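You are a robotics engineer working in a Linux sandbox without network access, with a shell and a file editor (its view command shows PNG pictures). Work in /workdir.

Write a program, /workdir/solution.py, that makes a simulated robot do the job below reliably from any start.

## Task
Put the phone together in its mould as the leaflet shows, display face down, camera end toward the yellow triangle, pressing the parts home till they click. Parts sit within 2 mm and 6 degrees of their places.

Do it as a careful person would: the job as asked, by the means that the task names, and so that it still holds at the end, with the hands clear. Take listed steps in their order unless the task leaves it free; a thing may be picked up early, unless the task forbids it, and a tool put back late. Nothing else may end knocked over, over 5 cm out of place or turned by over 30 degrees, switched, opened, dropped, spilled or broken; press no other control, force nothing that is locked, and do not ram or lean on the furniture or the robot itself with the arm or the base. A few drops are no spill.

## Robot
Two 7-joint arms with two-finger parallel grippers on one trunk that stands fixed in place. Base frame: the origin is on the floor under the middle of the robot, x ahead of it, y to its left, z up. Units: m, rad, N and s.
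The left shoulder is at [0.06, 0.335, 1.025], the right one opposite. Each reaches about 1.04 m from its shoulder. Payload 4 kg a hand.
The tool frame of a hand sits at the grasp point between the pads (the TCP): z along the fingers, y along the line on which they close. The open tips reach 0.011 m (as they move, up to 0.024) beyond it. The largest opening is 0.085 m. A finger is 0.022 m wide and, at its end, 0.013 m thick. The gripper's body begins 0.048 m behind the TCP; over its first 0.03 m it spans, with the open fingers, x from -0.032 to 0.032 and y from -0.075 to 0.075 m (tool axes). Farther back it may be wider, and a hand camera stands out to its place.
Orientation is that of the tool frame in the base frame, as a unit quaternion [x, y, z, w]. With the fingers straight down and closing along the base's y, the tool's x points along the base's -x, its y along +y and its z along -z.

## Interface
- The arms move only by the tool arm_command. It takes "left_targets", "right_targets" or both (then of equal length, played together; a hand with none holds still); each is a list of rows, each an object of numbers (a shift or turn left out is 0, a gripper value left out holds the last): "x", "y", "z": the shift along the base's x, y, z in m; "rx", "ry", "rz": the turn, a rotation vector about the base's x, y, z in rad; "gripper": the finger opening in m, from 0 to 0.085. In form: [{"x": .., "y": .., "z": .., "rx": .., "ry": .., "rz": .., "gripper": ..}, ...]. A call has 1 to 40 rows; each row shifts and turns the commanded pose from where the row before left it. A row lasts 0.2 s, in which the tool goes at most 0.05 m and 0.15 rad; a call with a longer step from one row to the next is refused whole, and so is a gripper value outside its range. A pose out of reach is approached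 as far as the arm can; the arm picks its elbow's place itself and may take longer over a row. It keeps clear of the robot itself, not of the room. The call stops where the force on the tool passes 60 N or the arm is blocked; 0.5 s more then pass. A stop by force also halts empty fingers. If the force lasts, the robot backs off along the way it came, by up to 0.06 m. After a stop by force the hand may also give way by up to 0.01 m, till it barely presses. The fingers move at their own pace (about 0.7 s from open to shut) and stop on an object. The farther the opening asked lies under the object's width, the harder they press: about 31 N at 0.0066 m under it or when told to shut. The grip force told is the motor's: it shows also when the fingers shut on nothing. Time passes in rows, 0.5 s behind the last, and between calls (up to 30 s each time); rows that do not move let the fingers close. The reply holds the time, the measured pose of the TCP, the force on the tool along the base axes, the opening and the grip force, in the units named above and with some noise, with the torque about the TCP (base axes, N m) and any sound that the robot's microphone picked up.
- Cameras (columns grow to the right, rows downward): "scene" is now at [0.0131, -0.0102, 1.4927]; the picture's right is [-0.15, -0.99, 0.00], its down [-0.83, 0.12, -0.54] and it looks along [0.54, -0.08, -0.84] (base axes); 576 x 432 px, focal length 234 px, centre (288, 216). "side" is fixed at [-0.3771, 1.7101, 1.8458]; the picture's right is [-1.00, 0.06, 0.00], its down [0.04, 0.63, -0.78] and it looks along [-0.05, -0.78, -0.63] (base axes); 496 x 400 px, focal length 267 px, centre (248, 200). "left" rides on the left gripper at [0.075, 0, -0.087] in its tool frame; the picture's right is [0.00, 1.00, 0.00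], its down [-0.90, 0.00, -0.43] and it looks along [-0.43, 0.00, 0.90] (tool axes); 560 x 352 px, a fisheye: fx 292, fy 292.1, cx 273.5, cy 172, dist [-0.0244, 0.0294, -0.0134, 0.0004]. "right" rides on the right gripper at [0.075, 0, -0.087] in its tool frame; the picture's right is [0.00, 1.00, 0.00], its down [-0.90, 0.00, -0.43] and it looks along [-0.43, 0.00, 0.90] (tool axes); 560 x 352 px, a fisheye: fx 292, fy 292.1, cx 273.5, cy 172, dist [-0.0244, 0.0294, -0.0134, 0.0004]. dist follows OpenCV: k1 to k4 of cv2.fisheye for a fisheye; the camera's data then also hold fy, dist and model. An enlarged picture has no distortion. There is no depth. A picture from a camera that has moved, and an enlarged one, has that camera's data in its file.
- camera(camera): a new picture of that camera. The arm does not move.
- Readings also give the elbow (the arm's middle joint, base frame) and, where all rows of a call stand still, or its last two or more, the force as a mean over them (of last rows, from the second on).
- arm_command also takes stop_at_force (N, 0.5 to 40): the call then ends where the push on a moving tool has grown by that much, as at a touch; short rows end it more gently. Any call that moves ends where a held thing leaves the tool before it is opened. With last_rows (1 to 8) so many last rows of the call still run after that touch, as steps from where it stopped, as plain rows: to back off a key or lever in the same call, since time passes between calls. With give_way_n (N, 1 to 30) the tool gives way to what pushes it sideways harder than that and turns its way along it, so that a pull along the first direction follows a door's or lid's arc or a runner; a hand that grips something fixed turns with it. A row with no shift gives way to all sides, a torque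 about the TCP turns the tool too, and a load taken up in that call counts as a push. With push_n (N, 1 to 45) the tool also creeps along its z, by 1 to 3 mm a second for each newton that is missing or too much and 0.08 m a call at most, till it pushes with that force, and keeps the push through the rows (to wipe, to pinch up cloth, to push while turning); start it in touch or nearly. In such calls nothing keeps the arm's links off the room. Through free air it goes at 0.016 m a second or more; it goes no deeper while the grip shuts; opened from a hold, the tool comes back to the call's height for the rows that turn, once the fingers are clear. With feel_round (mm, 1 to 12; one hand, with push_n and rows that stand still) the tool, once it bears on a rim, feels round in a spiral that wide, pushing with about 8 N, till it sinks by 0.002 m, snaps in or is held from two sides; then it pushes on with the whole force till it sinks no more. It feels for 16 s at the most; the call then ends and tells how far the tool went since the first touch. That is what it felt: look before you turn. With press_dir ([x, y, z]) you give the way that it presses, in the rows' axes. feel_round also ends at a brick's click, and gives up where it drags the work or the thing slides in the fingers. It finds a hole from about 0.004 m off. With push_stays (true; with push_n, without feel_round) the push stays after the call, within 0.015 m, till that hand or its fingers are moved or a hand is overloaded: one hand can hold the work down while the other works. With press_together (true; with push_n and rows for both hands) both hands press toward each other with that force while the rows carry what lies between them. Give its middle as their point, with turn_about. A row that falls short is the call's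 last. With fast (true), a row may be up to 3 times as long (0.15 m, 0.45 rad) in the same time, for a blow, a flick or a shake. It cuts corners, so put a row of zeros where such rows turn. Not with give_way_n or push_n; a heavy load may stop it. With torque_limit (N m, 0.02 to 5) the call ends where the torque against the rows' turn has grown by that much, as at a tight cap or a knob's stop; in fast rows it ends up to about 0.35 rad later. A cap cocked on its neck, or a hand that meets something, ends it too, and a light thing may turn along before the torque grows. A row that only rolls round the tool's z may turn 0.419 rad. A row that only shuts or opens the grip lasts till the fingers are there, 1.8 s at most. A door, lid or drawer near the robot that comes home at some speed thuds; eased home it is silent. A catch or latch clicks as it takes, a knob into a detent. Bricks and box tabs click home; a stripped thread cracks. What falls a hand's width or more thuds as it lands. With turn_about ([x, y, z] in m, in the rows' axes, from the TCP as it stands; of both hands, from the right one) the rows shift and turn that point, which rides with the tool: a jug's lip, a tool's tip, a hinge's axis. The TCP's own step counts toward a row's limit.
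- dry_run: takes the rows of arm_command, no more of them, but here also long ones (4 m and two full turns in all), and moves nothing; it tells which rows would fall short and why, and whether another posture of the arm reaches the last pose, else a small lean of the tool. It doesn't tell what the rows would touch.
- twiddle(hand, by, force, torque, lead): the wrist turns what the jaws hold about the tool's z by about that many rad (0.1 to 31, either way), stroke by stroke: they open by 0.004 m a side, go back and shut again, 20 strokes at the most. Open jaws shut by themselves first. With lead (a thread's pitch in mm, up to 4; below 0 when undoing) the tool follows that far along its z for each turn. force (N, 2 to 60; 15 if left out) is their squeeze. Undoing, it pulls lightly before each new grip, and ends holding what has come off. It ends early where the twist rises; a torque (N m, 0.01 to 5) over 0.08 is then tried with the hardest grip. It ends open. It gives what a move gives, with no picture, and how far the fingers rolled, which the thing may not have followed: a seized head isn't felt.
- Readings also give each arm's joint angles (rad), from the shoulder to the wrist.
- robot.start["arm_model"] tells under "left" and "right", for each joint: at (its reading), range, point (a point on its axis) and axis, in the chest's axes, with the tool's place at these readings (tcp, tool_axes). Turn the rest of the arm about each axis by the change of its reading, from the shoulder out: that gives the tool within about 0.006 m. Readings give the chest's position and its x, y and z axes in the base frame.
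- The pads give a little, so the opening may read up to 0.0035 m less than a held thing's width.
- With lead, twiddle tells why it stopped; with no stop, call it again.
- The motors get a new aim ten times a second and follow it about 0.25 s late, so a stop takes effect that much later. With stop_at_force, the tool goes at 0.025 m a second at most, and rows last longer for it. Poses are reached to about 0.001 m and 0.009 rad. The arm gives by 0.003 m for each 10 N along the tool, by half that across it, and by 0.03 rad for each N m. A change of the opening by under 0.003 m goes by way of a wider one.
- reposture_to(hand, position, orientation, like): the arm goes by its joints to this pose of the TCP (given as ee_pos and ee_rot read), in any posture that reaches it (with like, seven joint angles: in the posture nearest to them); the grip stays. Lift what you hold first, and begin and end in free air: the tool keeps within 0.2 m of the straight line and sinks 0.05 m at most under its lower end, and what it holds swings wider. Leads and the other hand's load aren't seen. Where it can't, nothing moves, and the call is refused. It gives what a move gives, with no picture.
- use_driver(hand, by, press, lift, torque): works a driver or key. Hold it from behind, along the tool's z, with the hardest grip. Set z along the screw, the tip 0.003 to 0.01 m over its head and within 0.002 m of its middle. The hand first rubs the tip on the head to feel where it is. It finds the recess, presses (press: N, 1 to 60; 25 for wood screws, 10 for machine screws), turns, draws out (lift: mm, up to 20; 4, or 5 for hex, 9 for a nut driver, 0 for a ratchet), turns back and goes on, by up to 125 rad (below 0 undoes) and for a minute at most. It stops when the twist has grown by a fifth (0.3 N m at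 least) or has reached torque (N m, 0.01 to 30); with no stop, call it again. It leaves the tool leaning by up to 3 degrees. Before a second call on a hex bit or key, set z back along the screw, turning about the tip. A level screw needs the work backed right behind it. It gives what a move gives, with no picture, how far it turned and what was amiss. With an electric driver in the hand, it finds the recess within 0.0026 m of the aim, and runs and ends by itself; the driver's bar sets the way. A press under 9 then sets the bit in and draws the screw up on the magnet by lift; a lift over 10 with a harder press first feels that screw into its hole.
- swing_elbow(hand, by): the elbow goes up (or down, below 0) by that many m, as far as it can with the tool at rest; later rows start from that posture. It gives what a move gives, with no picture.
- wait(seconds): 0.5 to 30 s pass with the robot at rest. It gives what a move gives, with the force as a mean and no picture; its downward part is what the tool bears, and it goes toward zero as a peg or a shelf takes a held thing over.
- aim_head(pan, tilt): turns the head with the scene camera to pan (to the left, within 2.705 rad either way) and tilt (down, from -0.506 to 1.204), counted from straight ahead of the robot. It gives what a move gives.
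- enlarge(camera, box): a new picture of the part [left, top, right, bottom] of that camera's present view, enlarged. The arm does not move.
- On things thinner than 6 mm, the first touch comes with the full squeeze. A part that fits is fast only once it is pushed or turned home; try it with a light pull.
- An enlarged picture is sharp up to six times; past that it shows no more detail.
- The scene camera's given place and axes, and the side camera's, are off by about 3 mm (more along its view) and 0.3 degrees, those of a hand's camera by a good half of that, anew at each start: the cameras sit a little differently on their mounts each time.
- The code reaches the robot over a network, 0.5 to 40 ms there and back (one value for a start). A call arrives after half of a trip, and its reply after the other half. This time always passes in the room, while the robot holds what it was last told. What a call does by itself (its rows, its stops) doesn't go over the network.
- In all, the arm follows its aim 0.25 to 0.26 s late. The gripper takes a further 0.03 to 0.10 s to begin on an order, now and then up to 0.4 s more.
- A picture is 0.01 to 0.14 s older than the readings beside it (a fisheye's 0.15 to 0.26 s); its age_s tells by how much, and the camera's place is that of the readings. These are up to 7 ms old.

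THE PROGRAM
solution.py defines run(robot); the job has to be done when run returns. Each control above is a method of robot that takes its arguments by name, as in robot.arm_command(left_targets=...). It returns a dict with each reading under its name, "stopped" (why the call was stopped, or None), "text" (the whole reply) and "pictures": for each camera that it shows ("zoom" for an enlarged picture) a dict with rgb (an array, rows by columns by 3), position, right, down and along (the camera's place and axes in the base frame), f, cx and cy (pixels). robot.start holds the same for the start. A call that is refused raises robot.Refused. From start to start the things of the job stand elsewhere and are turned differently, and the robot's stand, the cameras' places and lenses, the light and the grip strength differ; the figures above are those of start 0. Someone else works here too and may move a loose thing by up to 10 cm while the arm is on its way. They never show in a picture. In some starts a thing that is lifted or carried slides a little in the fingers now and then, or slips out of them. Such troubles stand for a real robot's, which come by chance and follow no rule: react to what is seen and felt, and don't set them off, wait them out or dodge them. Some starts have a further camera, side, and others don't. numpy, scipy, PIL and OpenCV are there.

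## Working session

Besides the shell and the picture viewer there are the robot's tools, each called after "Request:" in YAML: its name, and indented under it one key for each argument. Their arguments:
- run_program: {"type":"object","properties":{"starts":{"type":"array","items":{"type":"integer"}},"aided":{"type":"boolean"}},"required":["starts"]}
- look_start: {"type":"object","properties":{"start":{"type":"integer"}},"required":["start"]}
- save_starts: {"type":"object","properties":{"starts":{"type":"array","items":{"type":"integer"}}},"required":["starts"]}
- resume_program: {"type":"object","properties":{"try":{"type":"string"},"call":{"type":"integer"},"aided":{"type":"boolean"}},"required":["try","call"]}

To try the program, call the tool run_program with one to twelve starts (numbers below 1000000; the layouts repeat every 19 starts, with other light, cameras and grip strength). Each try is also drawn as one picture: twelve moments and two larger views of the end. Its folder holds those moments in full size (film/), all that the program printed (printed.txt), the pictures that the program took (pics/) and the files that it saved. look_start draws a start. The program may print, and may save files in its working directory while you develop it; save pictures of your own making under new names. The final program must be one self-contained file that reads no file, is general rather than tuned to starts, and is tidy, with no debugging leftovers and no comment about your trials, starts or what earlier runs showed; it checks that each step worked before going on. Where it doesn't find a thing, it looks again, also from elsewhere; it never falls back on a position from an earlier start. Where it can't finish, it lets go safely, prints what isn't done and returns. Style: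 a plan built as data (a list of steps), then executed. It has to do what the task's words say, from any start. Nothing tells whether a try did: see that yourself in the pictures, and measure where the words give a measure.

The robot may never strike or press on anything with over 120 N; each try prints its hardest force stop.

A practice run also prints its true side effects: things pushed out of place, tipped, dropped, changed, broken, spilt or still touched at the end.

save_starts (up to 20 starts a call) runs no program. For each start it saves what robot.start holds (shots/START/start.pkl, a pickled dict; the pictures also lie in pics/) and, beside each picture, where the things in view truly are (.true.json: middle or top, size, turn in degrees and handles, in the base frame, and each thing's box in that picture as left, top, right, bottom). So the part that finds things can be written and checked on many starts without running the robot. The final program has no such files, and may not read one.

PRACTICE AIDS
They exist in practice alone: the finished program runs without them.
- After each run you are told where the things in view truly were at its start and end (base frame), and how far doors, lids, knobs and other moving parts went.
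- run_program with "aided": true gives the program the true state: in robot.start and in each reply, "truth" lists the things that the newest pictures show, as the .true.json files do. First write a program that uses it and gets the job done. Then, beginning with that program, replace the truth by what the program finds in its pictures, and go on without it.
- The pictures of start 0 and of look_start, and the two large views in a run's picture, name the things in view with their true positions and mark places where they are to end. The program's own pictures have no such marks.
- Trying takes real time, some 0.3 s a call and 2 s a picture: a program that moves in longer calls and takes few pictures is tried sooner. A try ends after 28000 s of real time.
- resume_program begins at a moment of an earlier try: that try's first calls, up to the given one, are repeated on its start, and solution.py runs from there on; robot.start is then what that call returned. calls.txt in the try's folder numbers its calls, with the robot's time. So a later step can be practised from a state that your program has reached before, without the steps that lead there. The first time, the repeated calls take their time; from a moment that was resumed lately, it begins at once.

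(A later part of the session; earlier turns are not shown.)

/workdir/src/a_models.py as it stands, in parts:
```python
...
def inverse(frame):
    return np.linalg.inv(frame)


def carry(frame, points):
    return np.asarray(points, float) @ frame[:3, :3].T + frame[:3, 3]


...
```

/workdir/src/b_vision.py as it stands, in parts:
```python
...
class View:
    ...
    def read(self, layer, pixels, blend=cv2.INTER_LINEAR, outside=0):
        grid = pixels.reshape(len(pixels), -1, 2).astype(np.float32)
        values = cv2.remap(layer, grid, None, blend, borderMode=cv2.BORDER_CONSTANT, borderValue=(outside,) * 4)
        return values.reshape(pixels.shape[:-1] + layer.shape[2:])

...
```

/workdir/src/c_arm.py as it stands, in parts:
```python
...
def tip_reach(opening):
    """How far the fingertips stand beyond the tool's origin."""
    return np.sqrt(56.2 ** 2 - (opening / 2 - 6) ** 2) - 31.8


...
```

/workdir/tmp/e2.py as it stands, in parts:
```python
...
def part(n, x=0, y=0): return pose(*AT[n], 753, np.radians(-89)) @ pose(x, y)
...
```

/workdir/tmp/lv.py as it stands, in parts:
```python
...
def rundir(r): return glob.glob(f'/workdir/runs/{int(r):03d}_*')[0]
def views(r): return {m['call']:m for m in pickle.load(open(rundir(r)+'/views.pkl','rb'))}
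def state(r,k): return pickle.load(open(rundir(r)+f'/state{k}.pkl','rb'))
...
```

```bash
cd /workdir && cat src/dev.py; cat tmp/lg.py; cat tmp/ov.py; cat tmp/lv.py; ls runs/028_start0 | head -30; cat runs/028_start0/printed.txt
```

```text
# ================= development hooks =================
import pickle, time, os, traceback
np.set_printoptions(precision=2, suppress=True, linewidth=200)
TAIL = 14
DEV = dict(n=0, calls=0, step='', views=[], work=None, truth=None, curve=[])
def _overlay(v, shape, frame, around=(), size=420):
    im = np.ascontiguousarray(v.rgb[:, :, ::-1]).copy(); e = visible_edges(v, shape, frame, around)
    im[v.hidden > 0] = im[v.hidden > 0] * 0.8 + (0, 0, 30)
    k = size / im.shape[0]; im = cv2.resize(im, None, fx=k, fy=k, interpolation=cv2.INTER_AREA)
    if len(e.points):
        seen = inverse(v.camera) @ frame; px, n = edge_pixels(v, e, seen); f, nn, tr = match_edges(v, e, seen, 0.4)
        for p, q, n_, t, cc in zip(px, f, nn, tr, e.contrast):
            ok = abs((p - q) @ n_) < 0.3 and t > 0.15; u = (p + 0.5) * k - 0.5
            cv2.circle(im, (int(u[0] * 16), int(u[1] * 16)), 8, ((0, 255, 0) if cc.any() else (255, 255, 0)) if ok else (0, 0, 255), -1, cv2.LINE_AA, 4)
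    return np.ascontiguousarray(im[::-1, ::-1][:size, :size])
_vinit = View.__init__
def _v(self, picture, camera, tool=None):
    _vinit(self, picture, camera, tool); self.rgb = picture['rgb']; self.call = DEV['calls']
    DEV['views'].append(dict(call=self.call, step=DEV['step'], f=self.f, cx=picture['cx'], cy=picture['cy'], camera=camera, tool=tool,
                             w=DEV['work'].hand.opening, hand=DEV['work'].hand.name, fits=[]))
    self.meta = DEV['views'][-1]; cv2.imwrite(f'v{self.call:04d}.png', self.rgb[:, :, ::-1])
View.__init__ = _v
_refine = refine
def refine(views, shape, frame, slack, around=()):
    fit = _refine(views, shape, frame, slack, around)
    name = next((n for n, s in SHAPES.items() if s is shape), 'phone'); who = traceback.extract_stack()[-2].name
    views[-1].meta['fits'].append((who, name, frame, fit.pose, fit.support))
    im = _overlay(views[-1], shape, fit.pose, around); DEV['n'] += 1
    cv2.putText(im, f"{DEV['n']} c{views[-1].call} {who} {name} {fit.support:.2f}", (3, 14), 0, 0.5, (255, 255, 255), 1, cv2.LINE_AA)
    cv2.imwrite(f"ov{DEV['n']:03d}.jpg", im)
    w = DEV['work']; ref = w.moulds.get(w.hand.name, np.eye(4)); d = inverse(ref) @ fit.pose; m = inverse(frame) @ fit.pose
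    print(f"    ov{DEV['n']} {who} {name} s={fit.support:.2f} at {d[:3,3]} deg {np.degrees(turn_of(d))} moved {m[:3,3]}")
    return fit
_locate = locate
def locate(*a, **k):
    r = _locate(*a, **k); print(f'      score {r[0]:.2f}'); return r
def _where(h):
    w = DEV['work']; ref = w.moulds.get(w.hand.name, np.eye(4))
    return f"tips {carry(inverse(ref), h.tips)} w={h.opening:.1f} gf={h.reading('finger_force')} F={h.reading('ft_force')}"
def _wrap(cls, name, after):
    f = getattr(cls, name)
    def g(self, *a, **k):
        c = DEV['calls']; r = f(self, *a, **k); print(f"  [{DEV['calls']}] {name}({DEV['calls']-c}):", after(self, r, *a, **k)); return r
    setattr(cls, name, g)
Hand._settle = Hand.settle
_wrap(Hand, 'settle', lambda s, r, t, *a, **k: f'{r:.1f} miss {s.miss(t)[0]} {np.round(s.miss(t)[1]*1000)} ' + _where(s))
_wrap(Hand, 'bear', lambda s, r, *a, **k: f'clicks {s.clicks} ' + ' '.join(DEV['curve']) + (DEV['curve'].clear() or ' ') + _where(s))
_wrap(Hand, 'grip', lambda s, r, *a, **k: _where(s))
_wrap(Work, 'measure_mould', lambda s, r, *a: f'{r[:3,3]} {np.degrees(yaw_of(r)):.2f} mount {(inverse(MOUNT)@s.hand.mount)[:3,3]} {turn_of(inverse(MOUNT)@s.hand.mount)*1000}')
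_wrap(Work, 'examine', lambda s, r, *a, **k: f'LIES {r[:3,3]} deg {np.degrees(turn_of(r))}')
_wrap(Work, 'press', lambda s, r, *a, **k: f'PROUD {r:.2f} {a[2:]}')
_wrap(Hand, 'slide', lambda s, r, *a, **k: _where(s))
_wrap(Work, 'drop_of', lambda s, r, *a: f'{r:.2f}')
_likeliest = likeliest
_cands = candidates
def candidates(*a, **k):
    r = _cands(*a, **k); DEV.setdefault('sc', []).extend((round(s, 2), tuple(int(v) for v in carry(inverse(DEV['work'].moulds.get(DEV['work'].hand.name, np.eye(4))), f[:3, 3])[:2])) for s, f in r); return r
def likeliest(*a, **k):
    DEV['sc'] = []; t = time.time(); r = _likeliest(*a, **k); print('    likeliest', sorted(DEV['sc'], reverse=True)[:5], f'{time.time()-t:.0f}s'); return r
_tri = triangulate
def triangulate(*a):
    r = _tri(*a); print(f"      tri z {r[0][2,3]-DEV['work'].mould[2,3]:.1f} gap {r[1]:.1f}"); return r
class Spy:
    def __init__(s, r): s._r = r; s.start = r.start; s.Refused = r.Refused
    def __getattr__(s, n):
        f = getattr(s._r, n)
        def g(**k):
            DEV['calls'] += 1; r = f(**k)
            if r.get('truth'): DEV['truth'] = r['truth']
            extra = [t[:110] for t in r['text'].split('\n') if t and not t.startswith(('time_s', 'left', 'right', 'chest', 'head '))]
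            if extra and n != 'enlarge': print(f"  [{DEV['calls']}] {n}", extra)
            if n == 'arm_command' and traceback.extract_stack()[-3].name in ('bear', 'rub'):
                h = DEV['work'].hand; h.readings = r; DEV['curve'].append(f"{h.tips[2]-DEV['work'].moulds.get(h.name, pose(z=757.85))[2,3]:.1f}/{h.push:.0f}")
            return r
        return g
_init = Work.__init__
def _i(self, robot):
    DEV['work'] = self; _init(self, robot)
Work.__init__ = _i
_install = Work.install
def _dump(w):
    return dict(calls=DEV['calls'], moulds=w.moulds, grains=w.grains, play=w.play, hand=w.hand.name, mounts=[h.mount for h in w.hands],
                overviews=[(h.name, p, v.rgb, v.f, v.centre, v.camera, v.tool, v.hidden) for h, p, v in sum(w.overviews.values(), [])])
def _inst(self, step):
    k = PLAN.index(step)
    if k < FIRST: self.built.append(step.part); self.play.setdefault(step.part, np.eye(4)); return
    if k > LAST: return
    DEV['step'] = step.part; t = time.time(); c = DEV['calls']
    print(f"== {k} {step.part} (call {DEV['calls']})"); pickle.dump(_dump(self), open(f'state{k}.pkl', 'wb'))
    if step.part == 'back' and globals().get('SURVEY'):
        for hd, ln, y, d in ((0, .5, 35, 150), (1, .6, 38, 150), (-0.5, .8, 38, 160), (2, .6, 38, 160), (0, .5, -45, 150), (1, .6, -45, 150), (-0.5, .8, -45, 160), (2, .6, -45, 160)):
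            h = self.hand; h.travel(aimed(carry(self.mould, (0, y, 5)), yaw_of(self.mould) + hd * h.side * np.pi / 2, ln, d), self.level + 10, 85)
            h.look(carry(self.mould, outline(-32, 32, y - 28, y + 28) @ np.eye(2, 3) + (0, 0, 5))); print('  SURVEY', DEV['calls'])
    try: return _install(self, step)
    finally:
        print('  TRUTH', [(t['name'], t['centre'], t['yaw'], t['tilt'], t['foot_top_z']) for t in DEV['truth'] or [] if step.part in t['name']])
        print(f"== done {step.part} calls {DEV['calls']-c} real {time.time()-t:.0f}s"); pickle.dump(DEV['views'], open('views.pkl', 'wb'))
        pickle.dump(_dump(self), open(f'state{k+1}.pkl', 'wb'))
Work.install = _inst
if RESUME:
    def _prep(self):
        s = pickle.load(open(RESUME + f'/state{FIRST}.pkl', 'rb')); by = {h.name: h for h in self.hands}
        self.moulds, self.grains, self.play, self.hand = s['moulds'], s['grains'], s['play'], by[s['hand']]; DEV['calls'] = s['calls']
        for h, m in zip(self.hands, s['mounts']): h.mount = m
        for n, p, rgb, f, c, cam, tool, hid in s['overviews']:
            v = View(dict(rgb=rgb, f=f, cx=c[0], cy=c[1]), cam, tool); v.hidden = hid; self.overviews.setdefault(n, []).append((by[n], p, v))
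    Work.prepare = _prep
    _hinit = Hand.__init__
    def _hi(self, robot, name):
        if 'left' not in robot.start.get('pictures', {}) or 'right' not in robot.start['pictures']:
            robot.start['pictures'] = pickle.load(open('/workdir/shots/0/start.pkl', 'rb'))['pictures']
        _hinit(self, robot, name)
    Hand.__init__ = _hi
_run = run
def run(robot):
    import sys, io
    out = sys.stdout; sys.stdout = open('log.txt', 'w', buffering=1)
    try: _run(Spy(robot))
    except Exception: traceback.print_exc(file=sys.stdout)
    finally:
        sys.stdout.close(); sys.stdout = out; pickle.dump(DEV['views'], open('views.pkl', 'wb'))
        L = open('log.txt').read().split('\n')
        print('\n'.join([l[:150] for l in L if l and not l.startswith((' ', '=='))][-TAIL:] + [l for l in L if l.startswith('==')][-1:]))
import sys,re,glob
# lg.py RUN [first_step last_step] [keys regex]
d=sorted(glob.glob(f'/workdir/runs/{sys.argv[1].zfill(3)}*'))
a,b=(int(sys.argv[2]),int(sys.argv[3])) if len(sys.argv)>3 else (-1,99)
keys=sys.argv[4] if len(sys.argv)>4 else r'^\S|heard|bear|LIES|drop_of|stopped|rub'
for dd in d:
    print('#',dd); k=-1
    for l in open(dd+'/log.txt'):
        m=re.match(r'== (\d+) ',l)
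        if m: k=int(m.group(1))
        if a<=k<=b and re.search(keys,l):
            l=re.sub(r' F=.*','',l.rstrip()); l=re.sub(r'deg \[ ?-?0\. +-?0\. ','d[',l); l=re.sub(r' +',' ',l); l=l.replace('arm_command ','').replace('; the commanded pose is now the measured one','')
            if 'bear' in l: l=re.sub(r' w=.*','',l)
            print(l[:190])
import sys,cv2,glob,numpy as np
d=glob.glob(f'/workdir/runs/{int(sys.argv[1]):03d}_*')[0]; ids=[]
for a in sys.argv[2:]:
    ids+=list(range(int(a.split('-')[0]),int(a.split('-')[-1])+1))
ims=[cv2.imread(f'{d}/ov{i:03d}.jpg') for i in ids]; ims=[i for i in ims if i is not None]
n=min(4,len(ims))
while len(ims)%n: ims.append(ims[0]*0)
cv2.imwrite('/workdir/tmp/m.png',np.vstack([np.hstack(ims[i:i+n]) for i in range(0,len(ims),n)]))
import sys,pickle,glob,time
exec(''.join(open(f'/workdir/src/{n}.py').read() for n in ('a_models','b_vision','c_arm','d_job')))
np.set_printoptions(precision=2,suppress=True,linewidth=200)
_t=open('/workdir/tmp/tv.py').read(); exec(_t[_t.index('def overlay'):_t.index('ALIAS')])
def rundir(r): return glob.glob(f'/workdir/runs/{int(r):03d}_*')[0]
def views(r): return {m['call']:m for m in pickle.load(open(rundir(r)+'/views.pkl','rb'))}
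def state(r,k): return pickle.load(open(rundir(r)+f'/state{k}.pkl','rb'))
def load(r,m,mount=None):
    rgb=cv2.imread(rundir(r)+f"/v{m['call']:04d}.png")[:,:,::-1]
    v=View(dict(rgb=rgb,f=m['f'],cx=m['cx'],cy=m['cy']),m['camera'] if mount is None else m['tool']@mount,m['tool']); v.rgb=rgb; v.meta=m
    if m['tool'] is not None:
        for sign,(hw,near,far,back) in itertools.product((-1,1),((11,0,8,0),(12,0,18,8),(20,14,60,16))):
            v.hide(list(itertools.product((-hw,hw),sign*(m['w']/2+np.array([near,far])),tip_reach(m['w'])-np.array([back,back+42]))),m['tool'])
    return v
def ortho(v,frame,z,box,ppm,grid=True,gain=1):
    xs=np.arange(box[0],box[1],1/ppm); ys=np.arange(box[3],box[2],-1/ppm)
    P=np.stack(np.broadcast_arrays(xs[None],ys[:,None],z),-1); px=v.project(P,frame).astype(np.float32)
    im=cv2.remap(np.ascontiguousarray(v.rgb[:,:,::-1]),px,None,cv2.INTER_CUBIC); im=np.clip(im*float(gain),0,255).astype(np.uint8)
    if grid:
        for x in range(int(np.ceil(box[0])),int(box[1])+1):
            u=int(round((x-box[0])*ppm)); cv2.line(im,(u,0),(u,10 if x%5==0 else 4),(0,255,255))
            if x%5==0: cv2.putText(im,str(x),(u-8,22),0,0.4,(0,255,255))
        for y in range(int(np.ceil(box[2])),int(box[3])+1):
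            u=int(round((box[3]-y)*ppm)); cv2.line(im,(0,u),(10 if y%5==0 else 4,u),(0,255,255))
            if y%5==0: cv2.putText(im,str(y),(12,u+4),0,0.4,(0,255,255))
    return im
calls.txt
film
film.png
log.txt
ov001.jpg
ov002.jpg
ov003.jpg
ov004.jpg
ov005.jpg
ov006.jpg
ov007.jpg
ov008.jpg
ov009.jpg
ov010.jpg
ov011.jpg
ov012.jpg
ov013.jpg
ov014.jpg
ov015.jpg
ov016.jpg
ov017.jpg
ov018.jpg
ov019.jpg
ov020.jpg
ov021.jpg
ov022.jpg
ov023.jpg
ov024.jpg
ov025.jpg
ov026.jpg
selfie camera: it does not go home
selfie camera: it does not go home
selfie camera: the fingers met something on the way down
selfie camera: the fingers met something on the way down
selfie camera: the fingers met something on the way down
selfie camera: the fingers met something on the way down
selfie camera: the fingers met something on the way down
Traceback (most recent call last):
<run_path>.Trouble: the selfie camera could not be put in
== done selfie camera calls 349 real 663s
```

```bash
cd /workdir && python3 tmp/lg.py 28 2 2 | head -250
```

```text
# /workdir/runs/028_start0
== 2 selfie camera (call 225)
 [248] drop_of(0): 2.38
 [262] examine(3): LIES [0.34 0.9 0. ] deg [-0.11 -0.04 -0.26]
 [272] bear(6): clicks 0 9.8/-0 9.5/1 9.2/4 9.1/6 9.0/7 9.0/9 tips [15.18 57.4 9.04]
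 [277] examine(3): LIES [0.34 0.24 1.2 ] deg [-0.1 -0.02 0.51]
 [287] bear(2): clicks 0 9.8/1 9.5/3 tips [14.78 57.44 9.53]
 [291] bear(3): clicks 0 9.1/4 9.0/6 8.9/7 tips [14.13 56.75 8.93]
 [296] examine(3): LIES [0.26 0.34 1.08] deg [-0.02 0.01 0.61]
 [304] bear(3): clicks 0 9.9/1 9.7/1 9.5/4 tips [15.03 56.9 9.54]
 [308] bear(3): clicks 0 9.4/6 9.4/5 9.3/9 tips [14.73 56.5 9.34]
 [313] examine(3): LIES [ 0.31 -0.02 1.54] deg [ 0.02 -0.03 0.72]
 [318] bear(2): clicks 0 9.9/0 9.7/3 tips [14.57 57.25 9.74]
 [323] bear(4): clicks 0 9.7/3 9.6/5 9.5/6 9.2/7 tips [14.62 57.25 9.24]
 [328] examine(3): LIES [ 0.42 -2.29 1.42] deg [ 0.51 -0.1 1.21]
selfie camera: it does not go home
 [360] drop_of(0): 2.00
 [369] drop_of(0): 2.01
 [378] examine(3): LIES [0.08 0.37 0. ] deg [-0.12 -0.05 0.66]
 [389] bear(7): clicks 0 10.0/-0 9.7/2 9.5/4 9.3/6 9.2/7 9.1/7 9.2/10 tips [14.27 57.35 9.24]
 [394] examine(3): LIES [ 0.01 -0.4 1.44] deg [-0.07 -0.04 0.96]
 [404] bear(2): clicks 0 10.2/2 9.7/2 tips [14.07 56. 9.74]
 [410] bear(5): clicks 0 9.5/4 9.4/6 9.3/6 9.3/7 9.3/11 tips [13.92 56.85 9.34]
 [415] examine(3): LIES [ 0.1 -2.28 1.58] deg [-0.26 -0.03 1.23]
 [424] bear(2): clicks 0 10.2/-0 10.0/2 tips [13.57 54.25 10.04]
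 [428] bear(3): clicks 0 9.3/4 9.2/6 9.1/8 tips [13.77 57.4 9.14]
 [433] examine(3): LIES [ 0.27 -0.72 1.26] deg [-0.1 -0.04 0.58]
 [440] bear(2): clicks 0 10.0/0 9.7/2 tips [14.17 56.25 9.74]
 [445] bear(4): clicks 0 9.8/4 9.6/5 9.6/6 9.3/7 tips [14.17 57.8 9.34]
 [450] examine(3): LIES [ 0.34 -2.79 1.39] deg [-0.22 -0.03 0.49]
selfie camera: it does not go home
 [470] ['stopped in row 5 (right hand): the force on the tool changed by as much as was asked; the commanded pose now l']
selfie camera: the fingers met something on the way down
 [492] ['stopped in row 5 (right hand): the force on the tool changed by as much as was asked; the commanded pose now l']
selfie camera: the fingers met something on the way down
 [520] ['stopped in row 5 (right hand): the force on the tool changed by as much as was asked; the commanded pose now l']
selfie camera: the fingers met something on the way down
 [541] ['stopped in row 6 (right hand): the force on the tool changed by as much as was asked; the commanded pose now l']
selfie camera: the fingers met something on the way down
selfie camera: the fingers met something on the way down
== done selfie camera calls 349 real 663s
Traceback (most recent call last):
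<run_path>.Trouble: the selfie camera could not be put in
```

```bash
cd /workdir && python3 tmp/lg.py 28 2 2 '.' | head -130
```

```text
# /workdir/runs/028_start0
== 2 selfie camera (call 225)
 likeliest [(0.82, (206, -35)), (0.54, (-101, 149)), (0.48, (-205, -12)), (0.43, (205, 14))] 3s
 ov32 locate selfie camera s=0.91 at [206.7 -35.91 -5. ] d[ 1.25] moved [ 0.04 -0.25 0. ]
 score 0.88
 ov33 locate selfie camera s=0.96 at [206.68 -35.98 -5. ] d[ 1.53] moved [-0.02 -0.07 0. ]
 score 0.88
 tri z -5.1 gap 0.1
 ov34 inspect selfie camera s=0.94 at [206.7 -35.93 -5.05] d[ 1.42] moved [0.02 0.01 0.02]
 ov35 inspect selfie camera s=0.96 at [206.68 -35.98 -5. ] d[ 1.54] moved [-0.02 -0.03 0. ]
 [239] settle(4): 0.0 miss [0.42 0.18 0.08] [-2. -2. -1.] tips [206.85 -36.4 -4.87] w=14.7 gf=0.0
 [240] grip(1): tips [206.75 -36.4 -4.88] w=10.2 gf=18.9
 ov36 in_hand selfie camera s=0.70 at [205.85 -35.05 24.6 ] deg [-0.04 -0.78 1.62] moved [-0.19 0.14 -0. ]
 ov37 in_hand selfie camera s=0.70 at [205.8 -35.05 24.6 ] deg [-0.05 -0.19 1.62] moved [ 0.16 0.13 -0. ]
 ov38 in_hand selfie camera s=0.73 at [15.42 55.4 11.5 ] deg [-0.1 -0.81 0.01] moved [-0.01 -0. -0. ]
 ov39 register middle frame s=0.86 at [0.26 0.33 2.5 ] d[-0.] moved [0.01 0.08 0. ]
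 [248] drop_of(0): 2.38
 [255] settle(6): 0.0 miss [-0.17 0.25 0.18] [ 6. 6. -0.] tips [15.22 55.94 5.82] w=10.2 gf=19.0
 ov40 in_hand selfie camera s=0.72 at [15.13 56.43 5.7 ] deg [ 0.32 -1.26 0.01] moved [ 0.01 0.03 -0. ]
 ov41 register middle frame s=0.80 at [0.37 0.44 2.5 ] d[ 0.] moved [0.11 0.11 0. ]
 [258] grip(1): tips [14.97 55.25 5.92] w=11.6 gf=0.1
 ov42 register middle frame s=0.85 at [0.38 0.26 2.5 ] d[ 0.02] moved [ 0.01 -0.18 -0. ]
 ov43 examine selfie camera s=0.72 at [15.2 57.16 3.5 ] deg [-0.11 -0.04 -0.24] moved [-0.07 0.72 0. ]
 [262] examine(3): LIES [0.34 0.9 0. ] deg [-0.11 -0.04 -0.26]
 [264] grip(1): tips [15.48 57.4 19.54] w=0.0 gf=22.1
 [266] settle(1): 0.0 miss [ 0.02 0.42 -0.24] [-2. -2. 2.] tips [15.62 57.15 11.04] w=0.0 gf=21.8
 [272] bear(6): clicks 0 9.8/-0 9.5/1 9.2/4 9.1/6 9.0/7 9.0/9 tips [15.18 57.4 9.04]
 [274] press(12): PROUD 1.20 (np.False_, 0.0)
 ov44 register middle frame s=0.90 at [0.44 0.69 2.5 ] d[ 0.05] moved [0.06 0.43 0. ]
 ov45 examine selfie camera s=0.72 at [15.23 56.94 4.7 ] deg [-0.1 -0.02 0.56] moved [-0.03 0.68 0. ]
 [277] examine(3): LIES [0.34 0.24 1.2 ] deg [-0.1 -0.02 0.51]
 [279] grip(1): tips [15.47 57.25 20.13] w=0.1 gf=24.6
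 [285] settle(5): 0.0 miss [ 0.1 -0.35 0.36] [-4. 2. 6.] tips [14.87 56.84 10.43] w=0.1 gf=25.2
 [287] bear(2): clicks 0 9.8/1 9.5/3 tips [14.78 57.44 9.53]
 [288] slide(1): tips [14.33 56.55 9.33] w=0.1 gf=20.7
 [291] bear(3): clicks 0 9.1/4 9.0/6 8.9/7 tips [14.13 56.75 8.93]
 [293] press(16): PROUD 1.08 (1, np.float64(1.5))
 ov46 register middle frame s=0.84 at [0.07 0.77 2.5 ] d[ 0.14] moved [0.02 0.09 0. ]
 ov47 examine selfie camera s=0.73 at [14.69 57.15 4.58] deg [-0.02 0.01 0.75] moved [0.19 0.85 0. ]
 [296] examine(3): LIES [0.26 0.34 1.08] deg [-0.02 0.01 0.61]
 [298] grip(1): tips [15.02 56.5 20.74] w=0.0 gf=25.3
 [301] settle(2): 0.0 miss [0.35 0.54 0.26] [-6. -0. 7.] tips [15.23 56.8 10.54] w=0.0 gf=24.9
 [304] bear(3): clicks 0 9.9/1 9.7/1 9.5/4 tips [15.03 56.9 9.54]
 [305] slide(1): tips [14.73 56.8 9.74] w=0.0 gf=21.0
 [308] bear(3): clicks 0 9.4/6 9.4/5 9.3/9 tips [14.73 56.5 9.34]
 [310] press(14): PROUD 1.54 (2, np.float64(1.5))
 ov48 register middle frame s=0.85 at [-0.17 0.75 2.5 ] d[ 0.19] moved [ 0.16 -0.02 0. ]
 ov49 examine selfie camera s=0.74 at [14.46 56.78 5.04] deg [ 0.02 -0.03 0.91] moved [0.03 0.77 0. ]
 [313] examine(3): LIES [ 0.31 -0.02 1.54] deg [ 0.02 -0.03 0.72]
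 [315] grip(1): tips [13.83 56.8 20.24] w=0.0 gf=25.0
 [316] settle(0): 0.0 miss [0.08 0.01 0.06] [ 4. 0. -0.] tips [14.47 56.7 10.74] w=0.0 gf=25.0
 [318] bear(2): clicks 0 9.9/0 9.7/3 tips [14.57 57.25 9.74]
 [319] slide(1): tips [14.72 57.05 9.94] w=0.0 gf=21.2
 [323] bear(4): clicks 0 9.7/3 9.6/5 9.5/6 9.2/7 tips [14.62 57.25 9.24]
 [325] press(12): PROUD 1.42 (3, np.float64(1.5))
 ov50 register middle frame s=0.86 at [-0.27 0.09 2.5 ] d[ 0.18] moved [-0.1 0.14 0. ]
 ov51 examine selfie camera s=0.94 at [14.49 53.85 4.92] deg [ 0.51 -0.1 1.39] moved [-0.06 0.24 0. ]
 [328] examine(3): LIES [ 0.42 -2.29 1.42] deg [ 0.51 -0.1 1.21]
selfie camera: it does not go home
 likeliest [(0.74, (14, 59)), (0.66, (14, 59)), (0.66, (14, 59)), (0.62, (14, 58)), (0.55, (14, 58))] 1s
 ov52 locate selfie camera s=0.59 at [18.38 54.8 -5. ] d[ 1.47] moved [-0.63 -0.45 0. ]
 score 0.85
 ov53 locate selfie camera s=0.52 at [14.5 58.89 -5. ] d[ 9.29] moved [-0.35 -0.05 0. ]
 score 0.71
 tri z 5.0 gap 0.0
 ov54 locate selfie camera s=0.97 at [14.78 53.74 5.01] d[ 0.66] moved [ 0.12 -0.16 0. ]
 score 0.78
 ov55 locate selfie camera s=0.97 at [14.81 53.93 5.01] d[ 0.88] moved [0.04 0.18 0. ]
 score 0.74
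 tri z 5.3 gap 0.2
 ov56 inspect selfie camera s=0.96 at [14.71 53.7 5.33] d[ 0.76] moved [-0.09 -0.09 0.07]
 ov57 inspect selfie camera s=0.97 at [14.68 53.83 5.31] deg [1.92 0.66 1.05] moved [-0.12 0.04 0.05]
 [351] settle(3): 0.3 miss [ 0.3 0.4 -0.29] [-2. -0. 5.] tips [15.12 53.4 5.84] w=15.1 gf=0.1
 [352] grip(1): tips [14.92 53.55 5.82] w=10.6 gf=14.7
 ov58 in_hand selfie camera s=0.34 at [14.86 54.01 23.53] deg [-0.11 0.51 0.47] moved [-0.05 0.06 0. ]
 ov59 in_hand selfie camera s=0.35 at [14.76 54.89 23.53] deg [-0.13 0.19 0.47] moved [-0.14 0.14 0. ]
 ov60 in_hand selfie camera s=0.26 at [14.2 56.37 12.33] deg [0.33 0.18 0.01] moved [-0.17 0.52 0. ]
 ov61 in_hand selfie camera s=0.33 at [14.23 57.13 12.34] deg [0.32 1.01 0.01] moved [-0.14 0.48 0. ]
 ov62 register middle frame s=0.84 at [0.08 0.04 2.5 ] d[ 0.15] moved [-0.05 -0.05 0. ]
 [360] drop_of(0): 2.00
 [367] settle(6): 0.0 miss [-0.12 -0.11 -0.12] [-2. -0. -6.] tips [14.32 56.05 6.12] w=10.6 gf=14.5
 ov63 in_hand selfie camera s=0.29 at [14.15 56.65 5.63] deg [-0.02 0.57 0.47] moved [-0.17 0.45 0. ]
 ov64 in_hand selfie camera s=0.48 at [14.31 57.9 5.63] deg [-0.04 -0.44 0.47] moved [0.01 0.49 0. ]
 ov65 register middle frame s=0.86 at [-0.06 0.36 2.5 ] d[ 0.17] moved [-0.14 0.32 0. ]
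 [369] drop_of(0): 2.01
 [371] settle(2): 0.0 miss [-0.2 0.24 0.18] [ 6. -1. 3.] tips [14.51 54.75 5.82] w=10.6 gf=14.8
 ov66 in_hand selfie camera s=0.48 at [14.35 56.76 5.33] deg [-0.07 -1.41 0.01] moved [0.03 0.16 0. ]
 ov67 in_hand selfie camera s=0.40 at [13.83 55.47 5.33] deg [-0.06 3.38 0.01] moved [-0.09 0.08 0. ]
 ov68 register middle frame s=0.82 at [0.01 0.56 2.5 ] d[ 0.18] moved [0.07 0.2 0. ]
 [374] grip(1): tips [14.42 55.1 5.72] w=11.3 gf=0.1
 ov69 register middle frame s=0.83 at [-0.26 0.15 2.5 ] d[ 0.13] moved [ 0.13 -0.02 -0. ]
 ov70 examine selfie camera s=0.66 at [14.19 56.55 3.5 ] deg [-0.12 -0.05 0.79] moved [-0.15 0.74 0. ]
 [378] examine(3): LIES [0.08 0.37 0. ] deg [-0.12 -0.05 0.66]
 [380] grip(1): tips [14.32 56.85 19.84] w=0.0 gf=22.8
 [382] settle(1): 0.0 miss [-0.5 0.29 -0.24] [ 0. -2. 6.] tips [14.47 57.05 11.04] w=0.0 gf=23.1
 [389] bear(7): clicks 0 10.0/-0 9.7/2 9.5/4 9.3/6 9.2/7 9.1/7 9.2/10 tips [14.27 57.35 9.24]
 [391] press(13): PROUD 1.44 (np.False_, 0.0)
 ov71 register middle frame s=0.83 at [0.19 0.46 2.5 ] d[ 0.16] moved [ 0.05 -0.09 0. ]
 ov72 examine selfie camera s=0.70 at [14.54 56.1 4.94] deg [-0.07 -0.04 1.13] moved [0.03 0.72 0. ]
 [394] examine(3): LIES [ 0.01 -0.4 1.44] deg [-0.07 -0.04 0.96]
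 [396] grip(1): tips [14.42 56.55 20.24] w=0.0 gf=25.1
 [402] settle(5): 0.0 miss [ 0.2 0.28 -0.44] [-2. -0. -0.] tips [14.82 55.9 11.24] w=0.0 gf=24.9
 [404] bear(2): clicks 0 10.2/2 9.7/2 tips [14.07 56. 9.74]
 [405] slide(1): tips [14.22 56.35 9.84] w=0.0 gf=21.6
 [410] bear(5): clicks 0 9.5/4 9.4/6 9.3/6 9.3/7 9.3/11 tips [13.92 56.85 9.34]
 [412] press(18): PROUD 1.58 (1, np.float64(1.5))
 ov73 register middle frame s=0.85 at [-0.2 0.71 2.5 ] d[ 0.21] moved [0.02 0.25 0. ]
 ov74 examine selfie camera s=0.50 at [14.2 54.48 5.08] deg [-0.26 -0.03 1.44] moved [ 0.07 -0.02 0. ]
 [415] examine(3): LIES [ 0.1 -2.28 1.58] deg [-0.26 -0.03 1.23]
 [417] grip(1): tips [14.37 54.55 20.04] w=0.0 gf=24.8
 [422] settle(4): 0.0 miss [ 0.53 0.16 -0.24] [-0. 2. 1.] tips [14.37 53.95 11.04] w=0.0 gf=25.5
 [424] bear(2): clicks 0 10.2/-0 10.0/2 tips [13.57 54.25 10.04]
 [425] slide(1): tips [13.77 57.2 9.54] w=0.0 gf=20.8
 [428] bear(3): clicks 0 9.3/4 9.2/6 9.1/8 tips [13.77 57.4 9.14]
 [430] press(15): PROUD 1.26 (2, np.float64(1.5))
 ov75 register middle frame s=0.83 at [-0.15 0.66 2.5 ] d[ 0.22] moved [ 0.05 -0.05 0. ]
 ov76 examine selfie camera s=0.68 at [14.41 55.99 4.76] deg [-0.1 -0.04 0.8 ] moved [-0.09 0.83 0. ]
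 [433] examine(3): LIES [ 0.27 -0.72 1.26] deg [-0.1 -0.04 0.58]
 [435] grip(1): tips [13.87 56.2 20.14] w=0.0 gf=25.5
 [438] settle(2): 0.0 miss [ 0.15 0.06 -0.34] [ 4. 2. -2.] tips [14.47 55.85 11.14] w=0.0 gf=25.1
 [440] bear(2): clicks 0 10.0/0 9.7/2 tips [14.17 56.25 9.74]
 [441] slide(1): tips [14.37 57.55 10.14] w=0.0 gf=21.4
 [445] bear(4): clicks 0 9.8/4 9.6/5 9.6/6 9.3/7 tips [14.17 57.8 9.34]
 [447] press(14): PROUD 1.39 (3, np.float64(1.5))
 ov77 register middle frame s=0.88 at [-0.21 0.11 2.5 ] d[ 0.2] moved [-0.06 0.25 0. ]
 ov78 examine selfie camera s=0.49 at [14.44 53.37 4.89] deg [-0.22 -0.03 0.69] moved [-0.11 -0.14 0. ]
 [450] examine(3): LIES [ 0.34 -2.79 1.39] deg [-0.22 -0.03 0.49]
selfie camera: it does not go home
 likeliest [(0.73, (14, 58)), (0.69, (14, 58)), (0.69, (14, 58)), (0.63, (14, 58)), (0.51, (14, 58))] 1s
 ov79 locate selfie camera s=0.69 at [18.64 55.71 -5. ] d[ -0.82] moved [-0.23 -0.11 0. ]
```

```bash
cd /workdir && python3 tmp/lg.py 26 2 3 '.' | head -80; python3 tmp/lg.py 28 0 1 'LIES|PROUD|bear|heard|TRUTH'
```

```text
# /workdir/runs/026_start0
== 2 selfie camera (call 199)
 likeliest [(0.82, (206, -35)), (0.54, (-101, 149)), (0.48, (-205, -12)), (0.43, (205, 14))] 3s
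 ov27 locate selfie camera s=0.91 at [207.03 -35.95 -5. ] d[ 1.28] moved [-0.03 -0.3 0. ]
 score 0.88
 ov28 locate selfie camera s=0.96 at [206.59 -36.2 -5. ] d[ 1.53] moved [0.14 0.15 0. ]
 score 0.87
 tri z -4.7 gap 0.5
 ov29 inspect selfie camera s=0.72 at [206.64 -36.55 -4.25] d[ 1.64] moved [ 0.05 -0.21 0.49]
 ov30 inspect selfie camera s=0.96 at [206.59 -36.2 -5. ] d[ 1.54] moved [-0.06 -0.06 0. ]
 [212] settle(3): 0.0 miss [ 0.4 -0.43 0.18] [-2. -2. -5.] tips [206.15 -36.6 -4.97] w=14.9 gf=0.2
 [213] grip(1): tips [206.15 -36.6 -5.08] w=10.6 gf=19.0
 ov31 in_hand selfie camera s=0.54 at [206.38 -35.5 23.4 ] deg [-0.04 0.24 1.84] moved [-0.15 0.32 -0. ]
 ov32 in_hand selfie camera s=0.57 at [15.32 56.52 14.3 ] deg [-0.21 0.28 -0.33] moved [-0.05 0.32 -0. ]
 ov33 register middle frame s=0.88 at [0.29 0.83 2.5 ] d[ -0.08] moved [-0.05 -0.05 -0. ]
 [221] drop_of(0): 2.58
 [233] settle(11): 0.0 miss [-0.01 -0.2 -0.02] [4. 0. 0.] tips [14.87 56.2 6.03] w=9.8 gf=18.7
 ov34 in_hand selfie camera s=0.60 at [14.73 56.97 6.1 ] deg [-0.04 0.54 -0.1 ] moved [-0.03 0.04 -0. ]
 ov35 register middle frame s=0.85 at [0.39 0.75 2.5 ] d[ -0.09] moved [ 0.1 -0.08 -0. ]
 [236] grip(1): tips [15.27 56.3 6.12] w=11.4 gf=0.0
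 ov36 register middle frame s=0.88 at [0.3 0.75 2.5 ] d[ -0.05] moved [-0.09 -0.01 -0. ]
 ov37 examine selfie camera s=0.95 at [14.89 56.66 3.5 ] deg [ 0.38 -0.05 0.1 ] moved [-0.09 -0.07 0. ]
 [240] examine(3): LIES [ 0.04 -0.07 0. ] deg [ 0.38 -0.05 0.15]
 [242] grip(1): tips [15.17 55.7 20.74] w=0.0 gf=22.0
 [247] settle(4): 0.0 miss [ 0.21 -0.22 -0.34] [-4. -2. -3.] tips [14.67 56.45 10.84] w=0.0 gf=22.5
 [251] bear(4): clicks 0 9.7/-1 8.4/-1 8.0/2 7.9/4 tips [14.48 57.15 7.94]
PROUD 0.01
 [253] bear(2): clicks 0 7.9/6 7.8/8 tips [14.18 57.1 7.84]
PROUD -0.01
 ov38 register middle frame s=0.85 at [0.32 0.69 2.5 ] d[-0.] moved [ 0.02 -0.06 0. ]
 ov39 examine selfie camera s=0.96 at [15.17 56.39 3.5 ] deg [ 0.45 -0.07 0.32] moved [-0.08 0.05 0. ]
 [257] examine(3): LIES [ 0.34 -0.3 0. ] deg [ 0.45 -0.07 0.33]
 TRUTH []
== done selfie camera calls 58 real 78s
== 3 earpiece (call 257)
 likeliest [(0.89, (207, -83)), (0.57, (205, 12)), (0.55, (-203, -12)), (0.55, (-206, 144))] 3s
 ov40 locate earpiece s=0.84 at [208.15 -84.41 -5. ] d[ 1.14] moved [-0.17 0.07 -0. ]
 score 0.90
 ov41 locate earpiece s=0.98 at [208.23 -83.91 -5. ] d[ 1.37] moved [ 0.08 -0.17 0. ]
 score 0.92
 tri z -4.1 gap 0.3
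 ov42 inspect earpiece s=0.83 at [207.52 -83.9 -3.65] d[ 1.38] moved [-0.24 -0. 0.47]
 ov43 inspect earpiece s=0.98 at [208.23 -83.9 -5. ] d[ 1.41] moved [-0.03 0.04 0. ]
 [265] settle(0): 0.0 miss [-0.09 0.08 0.08] [-4. -1. 1.] tips [205.31 -83.88 -4.47] w=14.8 gf=0.2
 [266] grip(1): tips [205.31 -83.98 -4.58] w=10.7 gf=18.5
 ov44 in_hand earpiece s=0.93 at [207.98 -84.32 23.6 ] deg [-0.19 0.04 1.36] moved [-0.05 0.19 -0. ]
 ov45 in_hand earpiece s=0.94 at [ 0.82 55.83 13. ] deg [ 0.36 0.01 -0.09] moved [-0.05 0.04 -0. ]
 ov46 register middle frame s=0.90 at [0.45 0.72 2.5 ] d[-0.] moved [0.13 0.04 0. ]
 [274] drop_of(0): 2.08
 [281] settle(6): 0.0 miss [-0.18 0.03 -0.22] [-2. 1. 2.] tips [-2.33 56.66 6.22] w=10.7 gf=18.5
 ov47 in_hand earpiece s=0.97 at [ 0.59 56.91 6.1 ] deg [ 0.51 0.13 -0.09] moved [ 0. 0.02 -0. ]
 ov48 register middle frame s=0.83 at [0.45 0.74 2.5 ] d[ 0.04] moved [-0. 0.02 0. ]
 [284] grip(1): tips [-2.23 56.56 6.41] w=11.6 gf=0.1
 ov49 register middle frame s=0.84 at [0.57 0.67 2.5 ] d[ 0.07] moved [ 0.12 -0.07 0. ]
 ov50 examine earpiece s=1.00 at [ 0.11 56.94 3.5 ] deg [-0.03 -0.52 0.23] moved [0.09 0.2 0. ]
 [288] examine(3): LIES [-0.38 0.27 0. ] deg [-0.03 -0.52 0.15]
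 [290] grip(1): tips [-2.93 57.66 20.13] w=0.1 gf=24.9
 [293] settle(2): 0.0 miss [-0.53 -0.34 -0.09] [ 0. -3. 6.] tips [-3.23 57.46 10.23] w=0.1 gf=25.3
 [297] bear(4): clicks 0 8.1/0 7.6/-1 7.5/3 7.4/4 tips [-3.56 57.5 7.43]
PROUD -0.14
 [299] bear(2): clicks 0 7.3/4 7.2/8 tips [-3.63 57.5 7.23]
PROUD -0.25
 ov51 register middle frame s=0.83 at [0.67 0.78 2.5 ] d[ -0.01] moved [0.11 0.11 0. ]
 ov52 examine earpiece s=0.99 at [ 0.82 56.36 3.5 ] deg [-0.03 -0.41 -0.02] moved [-0.07 0.1 0. ]
 [303] examine(3): LIES [ 0.15 -0.42 0. ] deg [-0.03 -0.41 -0.01]
 TRUTH []
== done earpiece calls 46 real 63s
# /workdir/runs/028_start0
 [142] examine(5): LIES [-0.21 0.3 -0.01] deg [-0.14 -0.03 0.09]
 [152] bear(5): clicks 0 3.0/-1 3.0/0 2.1/3 2.0/4 1.9/6 tips [0.04 0.64 1.91]
 [154] press(12): PROUD 0.06 (np.False_, 0.0)
 [159] examine(5): LIES [ 0.12 0.13 -0.01] deg [-0.1 -0.01 -0.03]
 TRUTH []
 [204] examine(4): LIES [-0.21 -0.1 1.23] deg [0.17 0.01 0.1 ]
 [212] ['heard: snap']
 [218] bear(10): clicks 1 5.0/-1 4.4/2 4.3/4 3.2/6 3.2/7 3.1/8 3.1/10 3.0/13 2.9/14 2.9/15 tips [ 0.52 -6.11 2.91]
 [220] press(16): PROUD -0.34 (np.False_, 0.0)
 [225] examine(5): LIES [ 0.07 -0.18 0.03] deg [0.18 0.01 0.07]
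 TRUTH []
```

```bash
cd /workdir && rm -f tmp/m.png; python3 tmp/ov.py 28 35 36 38 40 43 45 47 49 51 57 58 63
```

```text
(no output)
```

View /workdir/tmp/m.png

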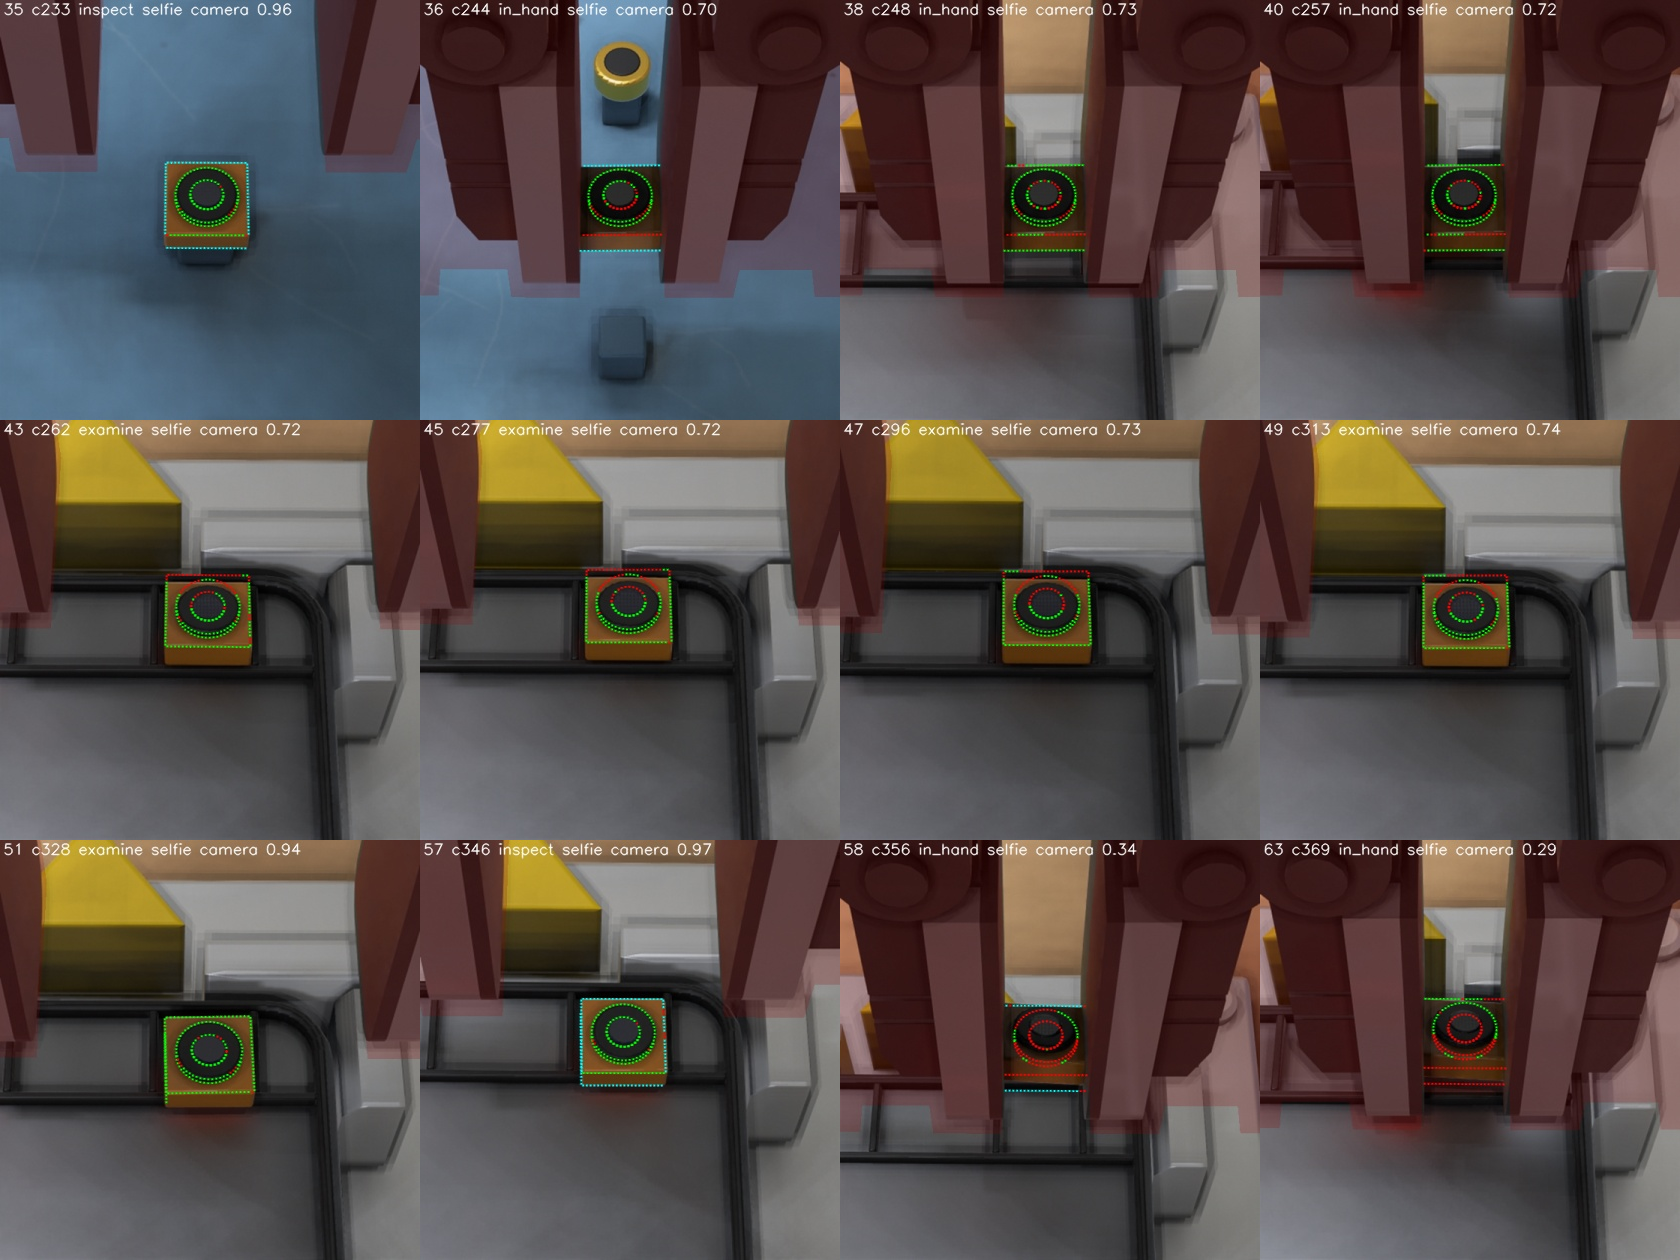

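```bash
cd /workdir && sed -n 160,172p runs/028_start0/calls.txt | cut -c1-400; ls runs/028_start0 | grep -v -E '^(ov|v0)' ; ls tmp/*.py
```

```text
160 224.4 s arm_command
161 225.3 s arm_command
162 226.3 s wait
163 226.3 s enlarge
164 228.2 s arm_command
165 229.3 s arm_command
166 230.3 s wait
167 230.4 s enlarge
168 233.3 s arm_command
169 235.4 s arm_command
170 236.5 s arm_command
171 237.6 s arm_command
172 238.8 s arm_command
calls.txt
film
film.png
log.txt
pics
printed.txt
solution.py
state0.pkl
state1.pkl
state2.pkl
state3.pkl
views.pkl
tmp/ba.py
tmp/chk.py
tmp/e2.py
tmp/e3.py
tmp/e4.py
tmp/e5.py
tmp/e6.py
tmp/lg.py
tmp/lv.py
tmp/mont.py
tmp/og.py
tmp/ortho.py
tmp/ov.py
tmp/overview.py
tmp/t1.py
tmp/t2.py
tmp/t3.py
tmp/t4.py
tmp/t5.py
tmp/t6.py
tmp/t7.py
tmp/tv.py
```

```bash
cd /workdir && cat > tmp/flips.py <<'E'
import re,sys,pickle,numpy as np
exec(open('/workdir/tmp/lv.py').read())
for r in (24,26,28):
    V=views(r); S=state(r,1); prev=None
    for l in open(rundir(r)+'/log.txt'):
        m=re.search(r'\[(\d+)\] (settle|grip)\((\d+)\).*tips \[(.*?)\] w=([\d.]+) gf=([\d.]+)',l)
        if l.startswith('== ') and 'done' not in l: part=l.split('(')[0][3:]
        if not m: continue
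        c,k,p,w,gf=int(m[1]),m[2],np.array(m[4].split(),float),float(m[5]),float(m[6])
        if k=='grip' and prev and prev[1]=='settle' and c-prev[0]<=3:
            v=V.get(c-1); mid=''
            if v is not None:
                mid=carry(inverse(S['moulds'][v['hand']])@v['tool'],(0,0,tip_reach(v['w'])))-prev[2]
            print(r,part.ljust(20),'release' if gf<3 else 'close  ',p-prev[2],mid)
        prev=(c,k,p)
E
python3 tmp/flips.py
```

```text
24 0 display            close   [ 0.    0.   -1.15] 
24 0 display            release [ 0.2  -0.74  0.41] [-0. -0. -0.]
24 1 middle frame       close   [ 0.01  0.   -1.17] 
24 1 middle frame       release [-1.17  0.2   0.51] [ 0.03 -0.    0.  ]
24 2 selfie camera      close   [-0.24 -0.01  0.19] 
24 2 selfie camera      release [-0.4 -0.1  0.2] [-0.2  0.1  0.1]
24 3 earpiece           close   [0. 0. 0.] 
24 3 earpiece           release [ 0.   -0.1  -0.51] [-0.  -0.1 -0. ]
24 4 main board         close   [-0.09  0.   -1.13] 
24 4 main board         release [-0.2   0.    0.15] [-0.2  0.  -0.2]
24 5 wide camera        close   [ 0.   -0.05 -0.01] 
24 5 wide camera        release [-0.1  0.   0.1] [-0.  -0.   0.1]
24 6 main camera        close   [0.1  0.1  0.02] 
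24 6 main camera        release [-0.4   0.24 -0.19] 
24 7 board cover        close   [ 0.    0.   -0.04] 
24 7 board cover        release [-0.1   0.   -0.08] [-0.1  0.  -0.1]
24 8 vibration motor    close   [ 0.8  -0.1   0.11] 
24 8 vibration motor    release [ 0.05 -0.4  -0.1 ] [-0.1  0.   0. ]
24 9 charging board     close   [-0.1   0.    0.32] 
24 9 charging board     release [ 0.71  0.   -0.01] 
24 10 loudspeaker       close   [-0.11 -0.2  -0.28] 
24 10 loudspeaker       release [-0.26 -0.24 -0.84] [-0.16 -0.04 -0.1 ]
24 11 port cover        close   [-0.2   0.1   0.32] 
24 11 port cover        close   [-0.03  0.13  0.11] 
24 11 port cover        release [-0.2  -0.2   0.01] [ 0.  -0.1 -0.1]
24 12 battery           close   [ 0.    0.   -0.52] 
24 12 battery           release [-0.26 -0.19 -1.34] [-0. -0.  0.]
24 13 link cable        release [0.15 0.   1.75] 
26 0 display            close   [-0.06  0.01 -1.15] 
26 0 display            release [ 0.9  -0.99 -1.17] [-0.   0.  -0.1]
26 1 middle frame       close   [-0.01  0.01 -1.22] 
26 1 middle frame       release [0.1  0.3  0.31] [-0.2  0.1 -0.3]
26 2 selfie camera      close   [ 0.    0.   -0.11] 
26 2 selfie camera      release [0.4  0.1  0.09] [ 0.1  0.1 -0. ]
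26 3 earpiece           close   [ 0.   -0.1  -0.11] 
26 3 earpiece           release [ 0.1  -0.1   0.19] [0.1 0.  0.3]
26 4 main board         close   [-0.09 -0.1  -1.37] 
26 4 main board         release [ 0.   -0.4   0.17] [-0.  -0.1  0. ]
26 5 wide camera        close   [ 0.    0.   -0.11] 
26 5 wide camera        release [ 0.5   0.25 -0.1 ] [-0.   0.  -0.1]
26 6 main camera        close   [ 0.    0.   -0.17] 
26 6 main camera        release [-0.1  0.   0. ] [-0.1 -0.  -0. ]
26 7 board cover        close   [ 0.    0.1  -0.16] 
26 7 board cover        release [-0.1   0.1   0.03] [-0.  -0.   0.1]
26 8 vibration motor    close   [ 1.    0.   -0.19] 
26 8 vibration motor    release [-0.04  0.1   0.09] [ 0.   0.1 -0. ]
26 9 charging board     close   [0.   0.05 0.31] 
26 9 charging board     release [-0.1   0.   -0.01] [-0.1  0.   0. ]
26 10 loudspeaker       close   [-0.2   0.24 -0.48] 
26 10 loudspeaker       release [0.04 0.06 0.03] [ 0.   0.1 -0. ]
26 11 port cover        close   [0.2  0.1  0.03] 
26 11 port cover        close   [-0.79 -0.06  0.23] 
26 11 port cover        close   [-0.33  0.51 -0.18] 
26 11 port cover        close   [ 0.    0.   -0.08] 
26 11 port cover        close   [-0.4   0.    0.03] 
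28 0 display            close   [-1.19 -1.   -1.11] 
28 0 display            release [-0.03 -0.54  0.01] [ 0. -0.  0.]
28 1 middle frame       close   [-0.29  0.   -1.17] 
28 1 middle frame       release [ 0.25  0.7  -0.37] [ 0. -0.  0.]
28 2 selfie camera      close   [-0.1   0.   -0.01] 
28 2 selfie camera      release [-0.25 -0.69  0.1 ] [ 0.1 -0.1  0. ]
28 2 selfie camera      close   [-0.2   0.15 -0.02] 
28 2 selfie camera      release [-0.09  0.35 -0.1 ] [-0.2 -0.  -0. ]
```

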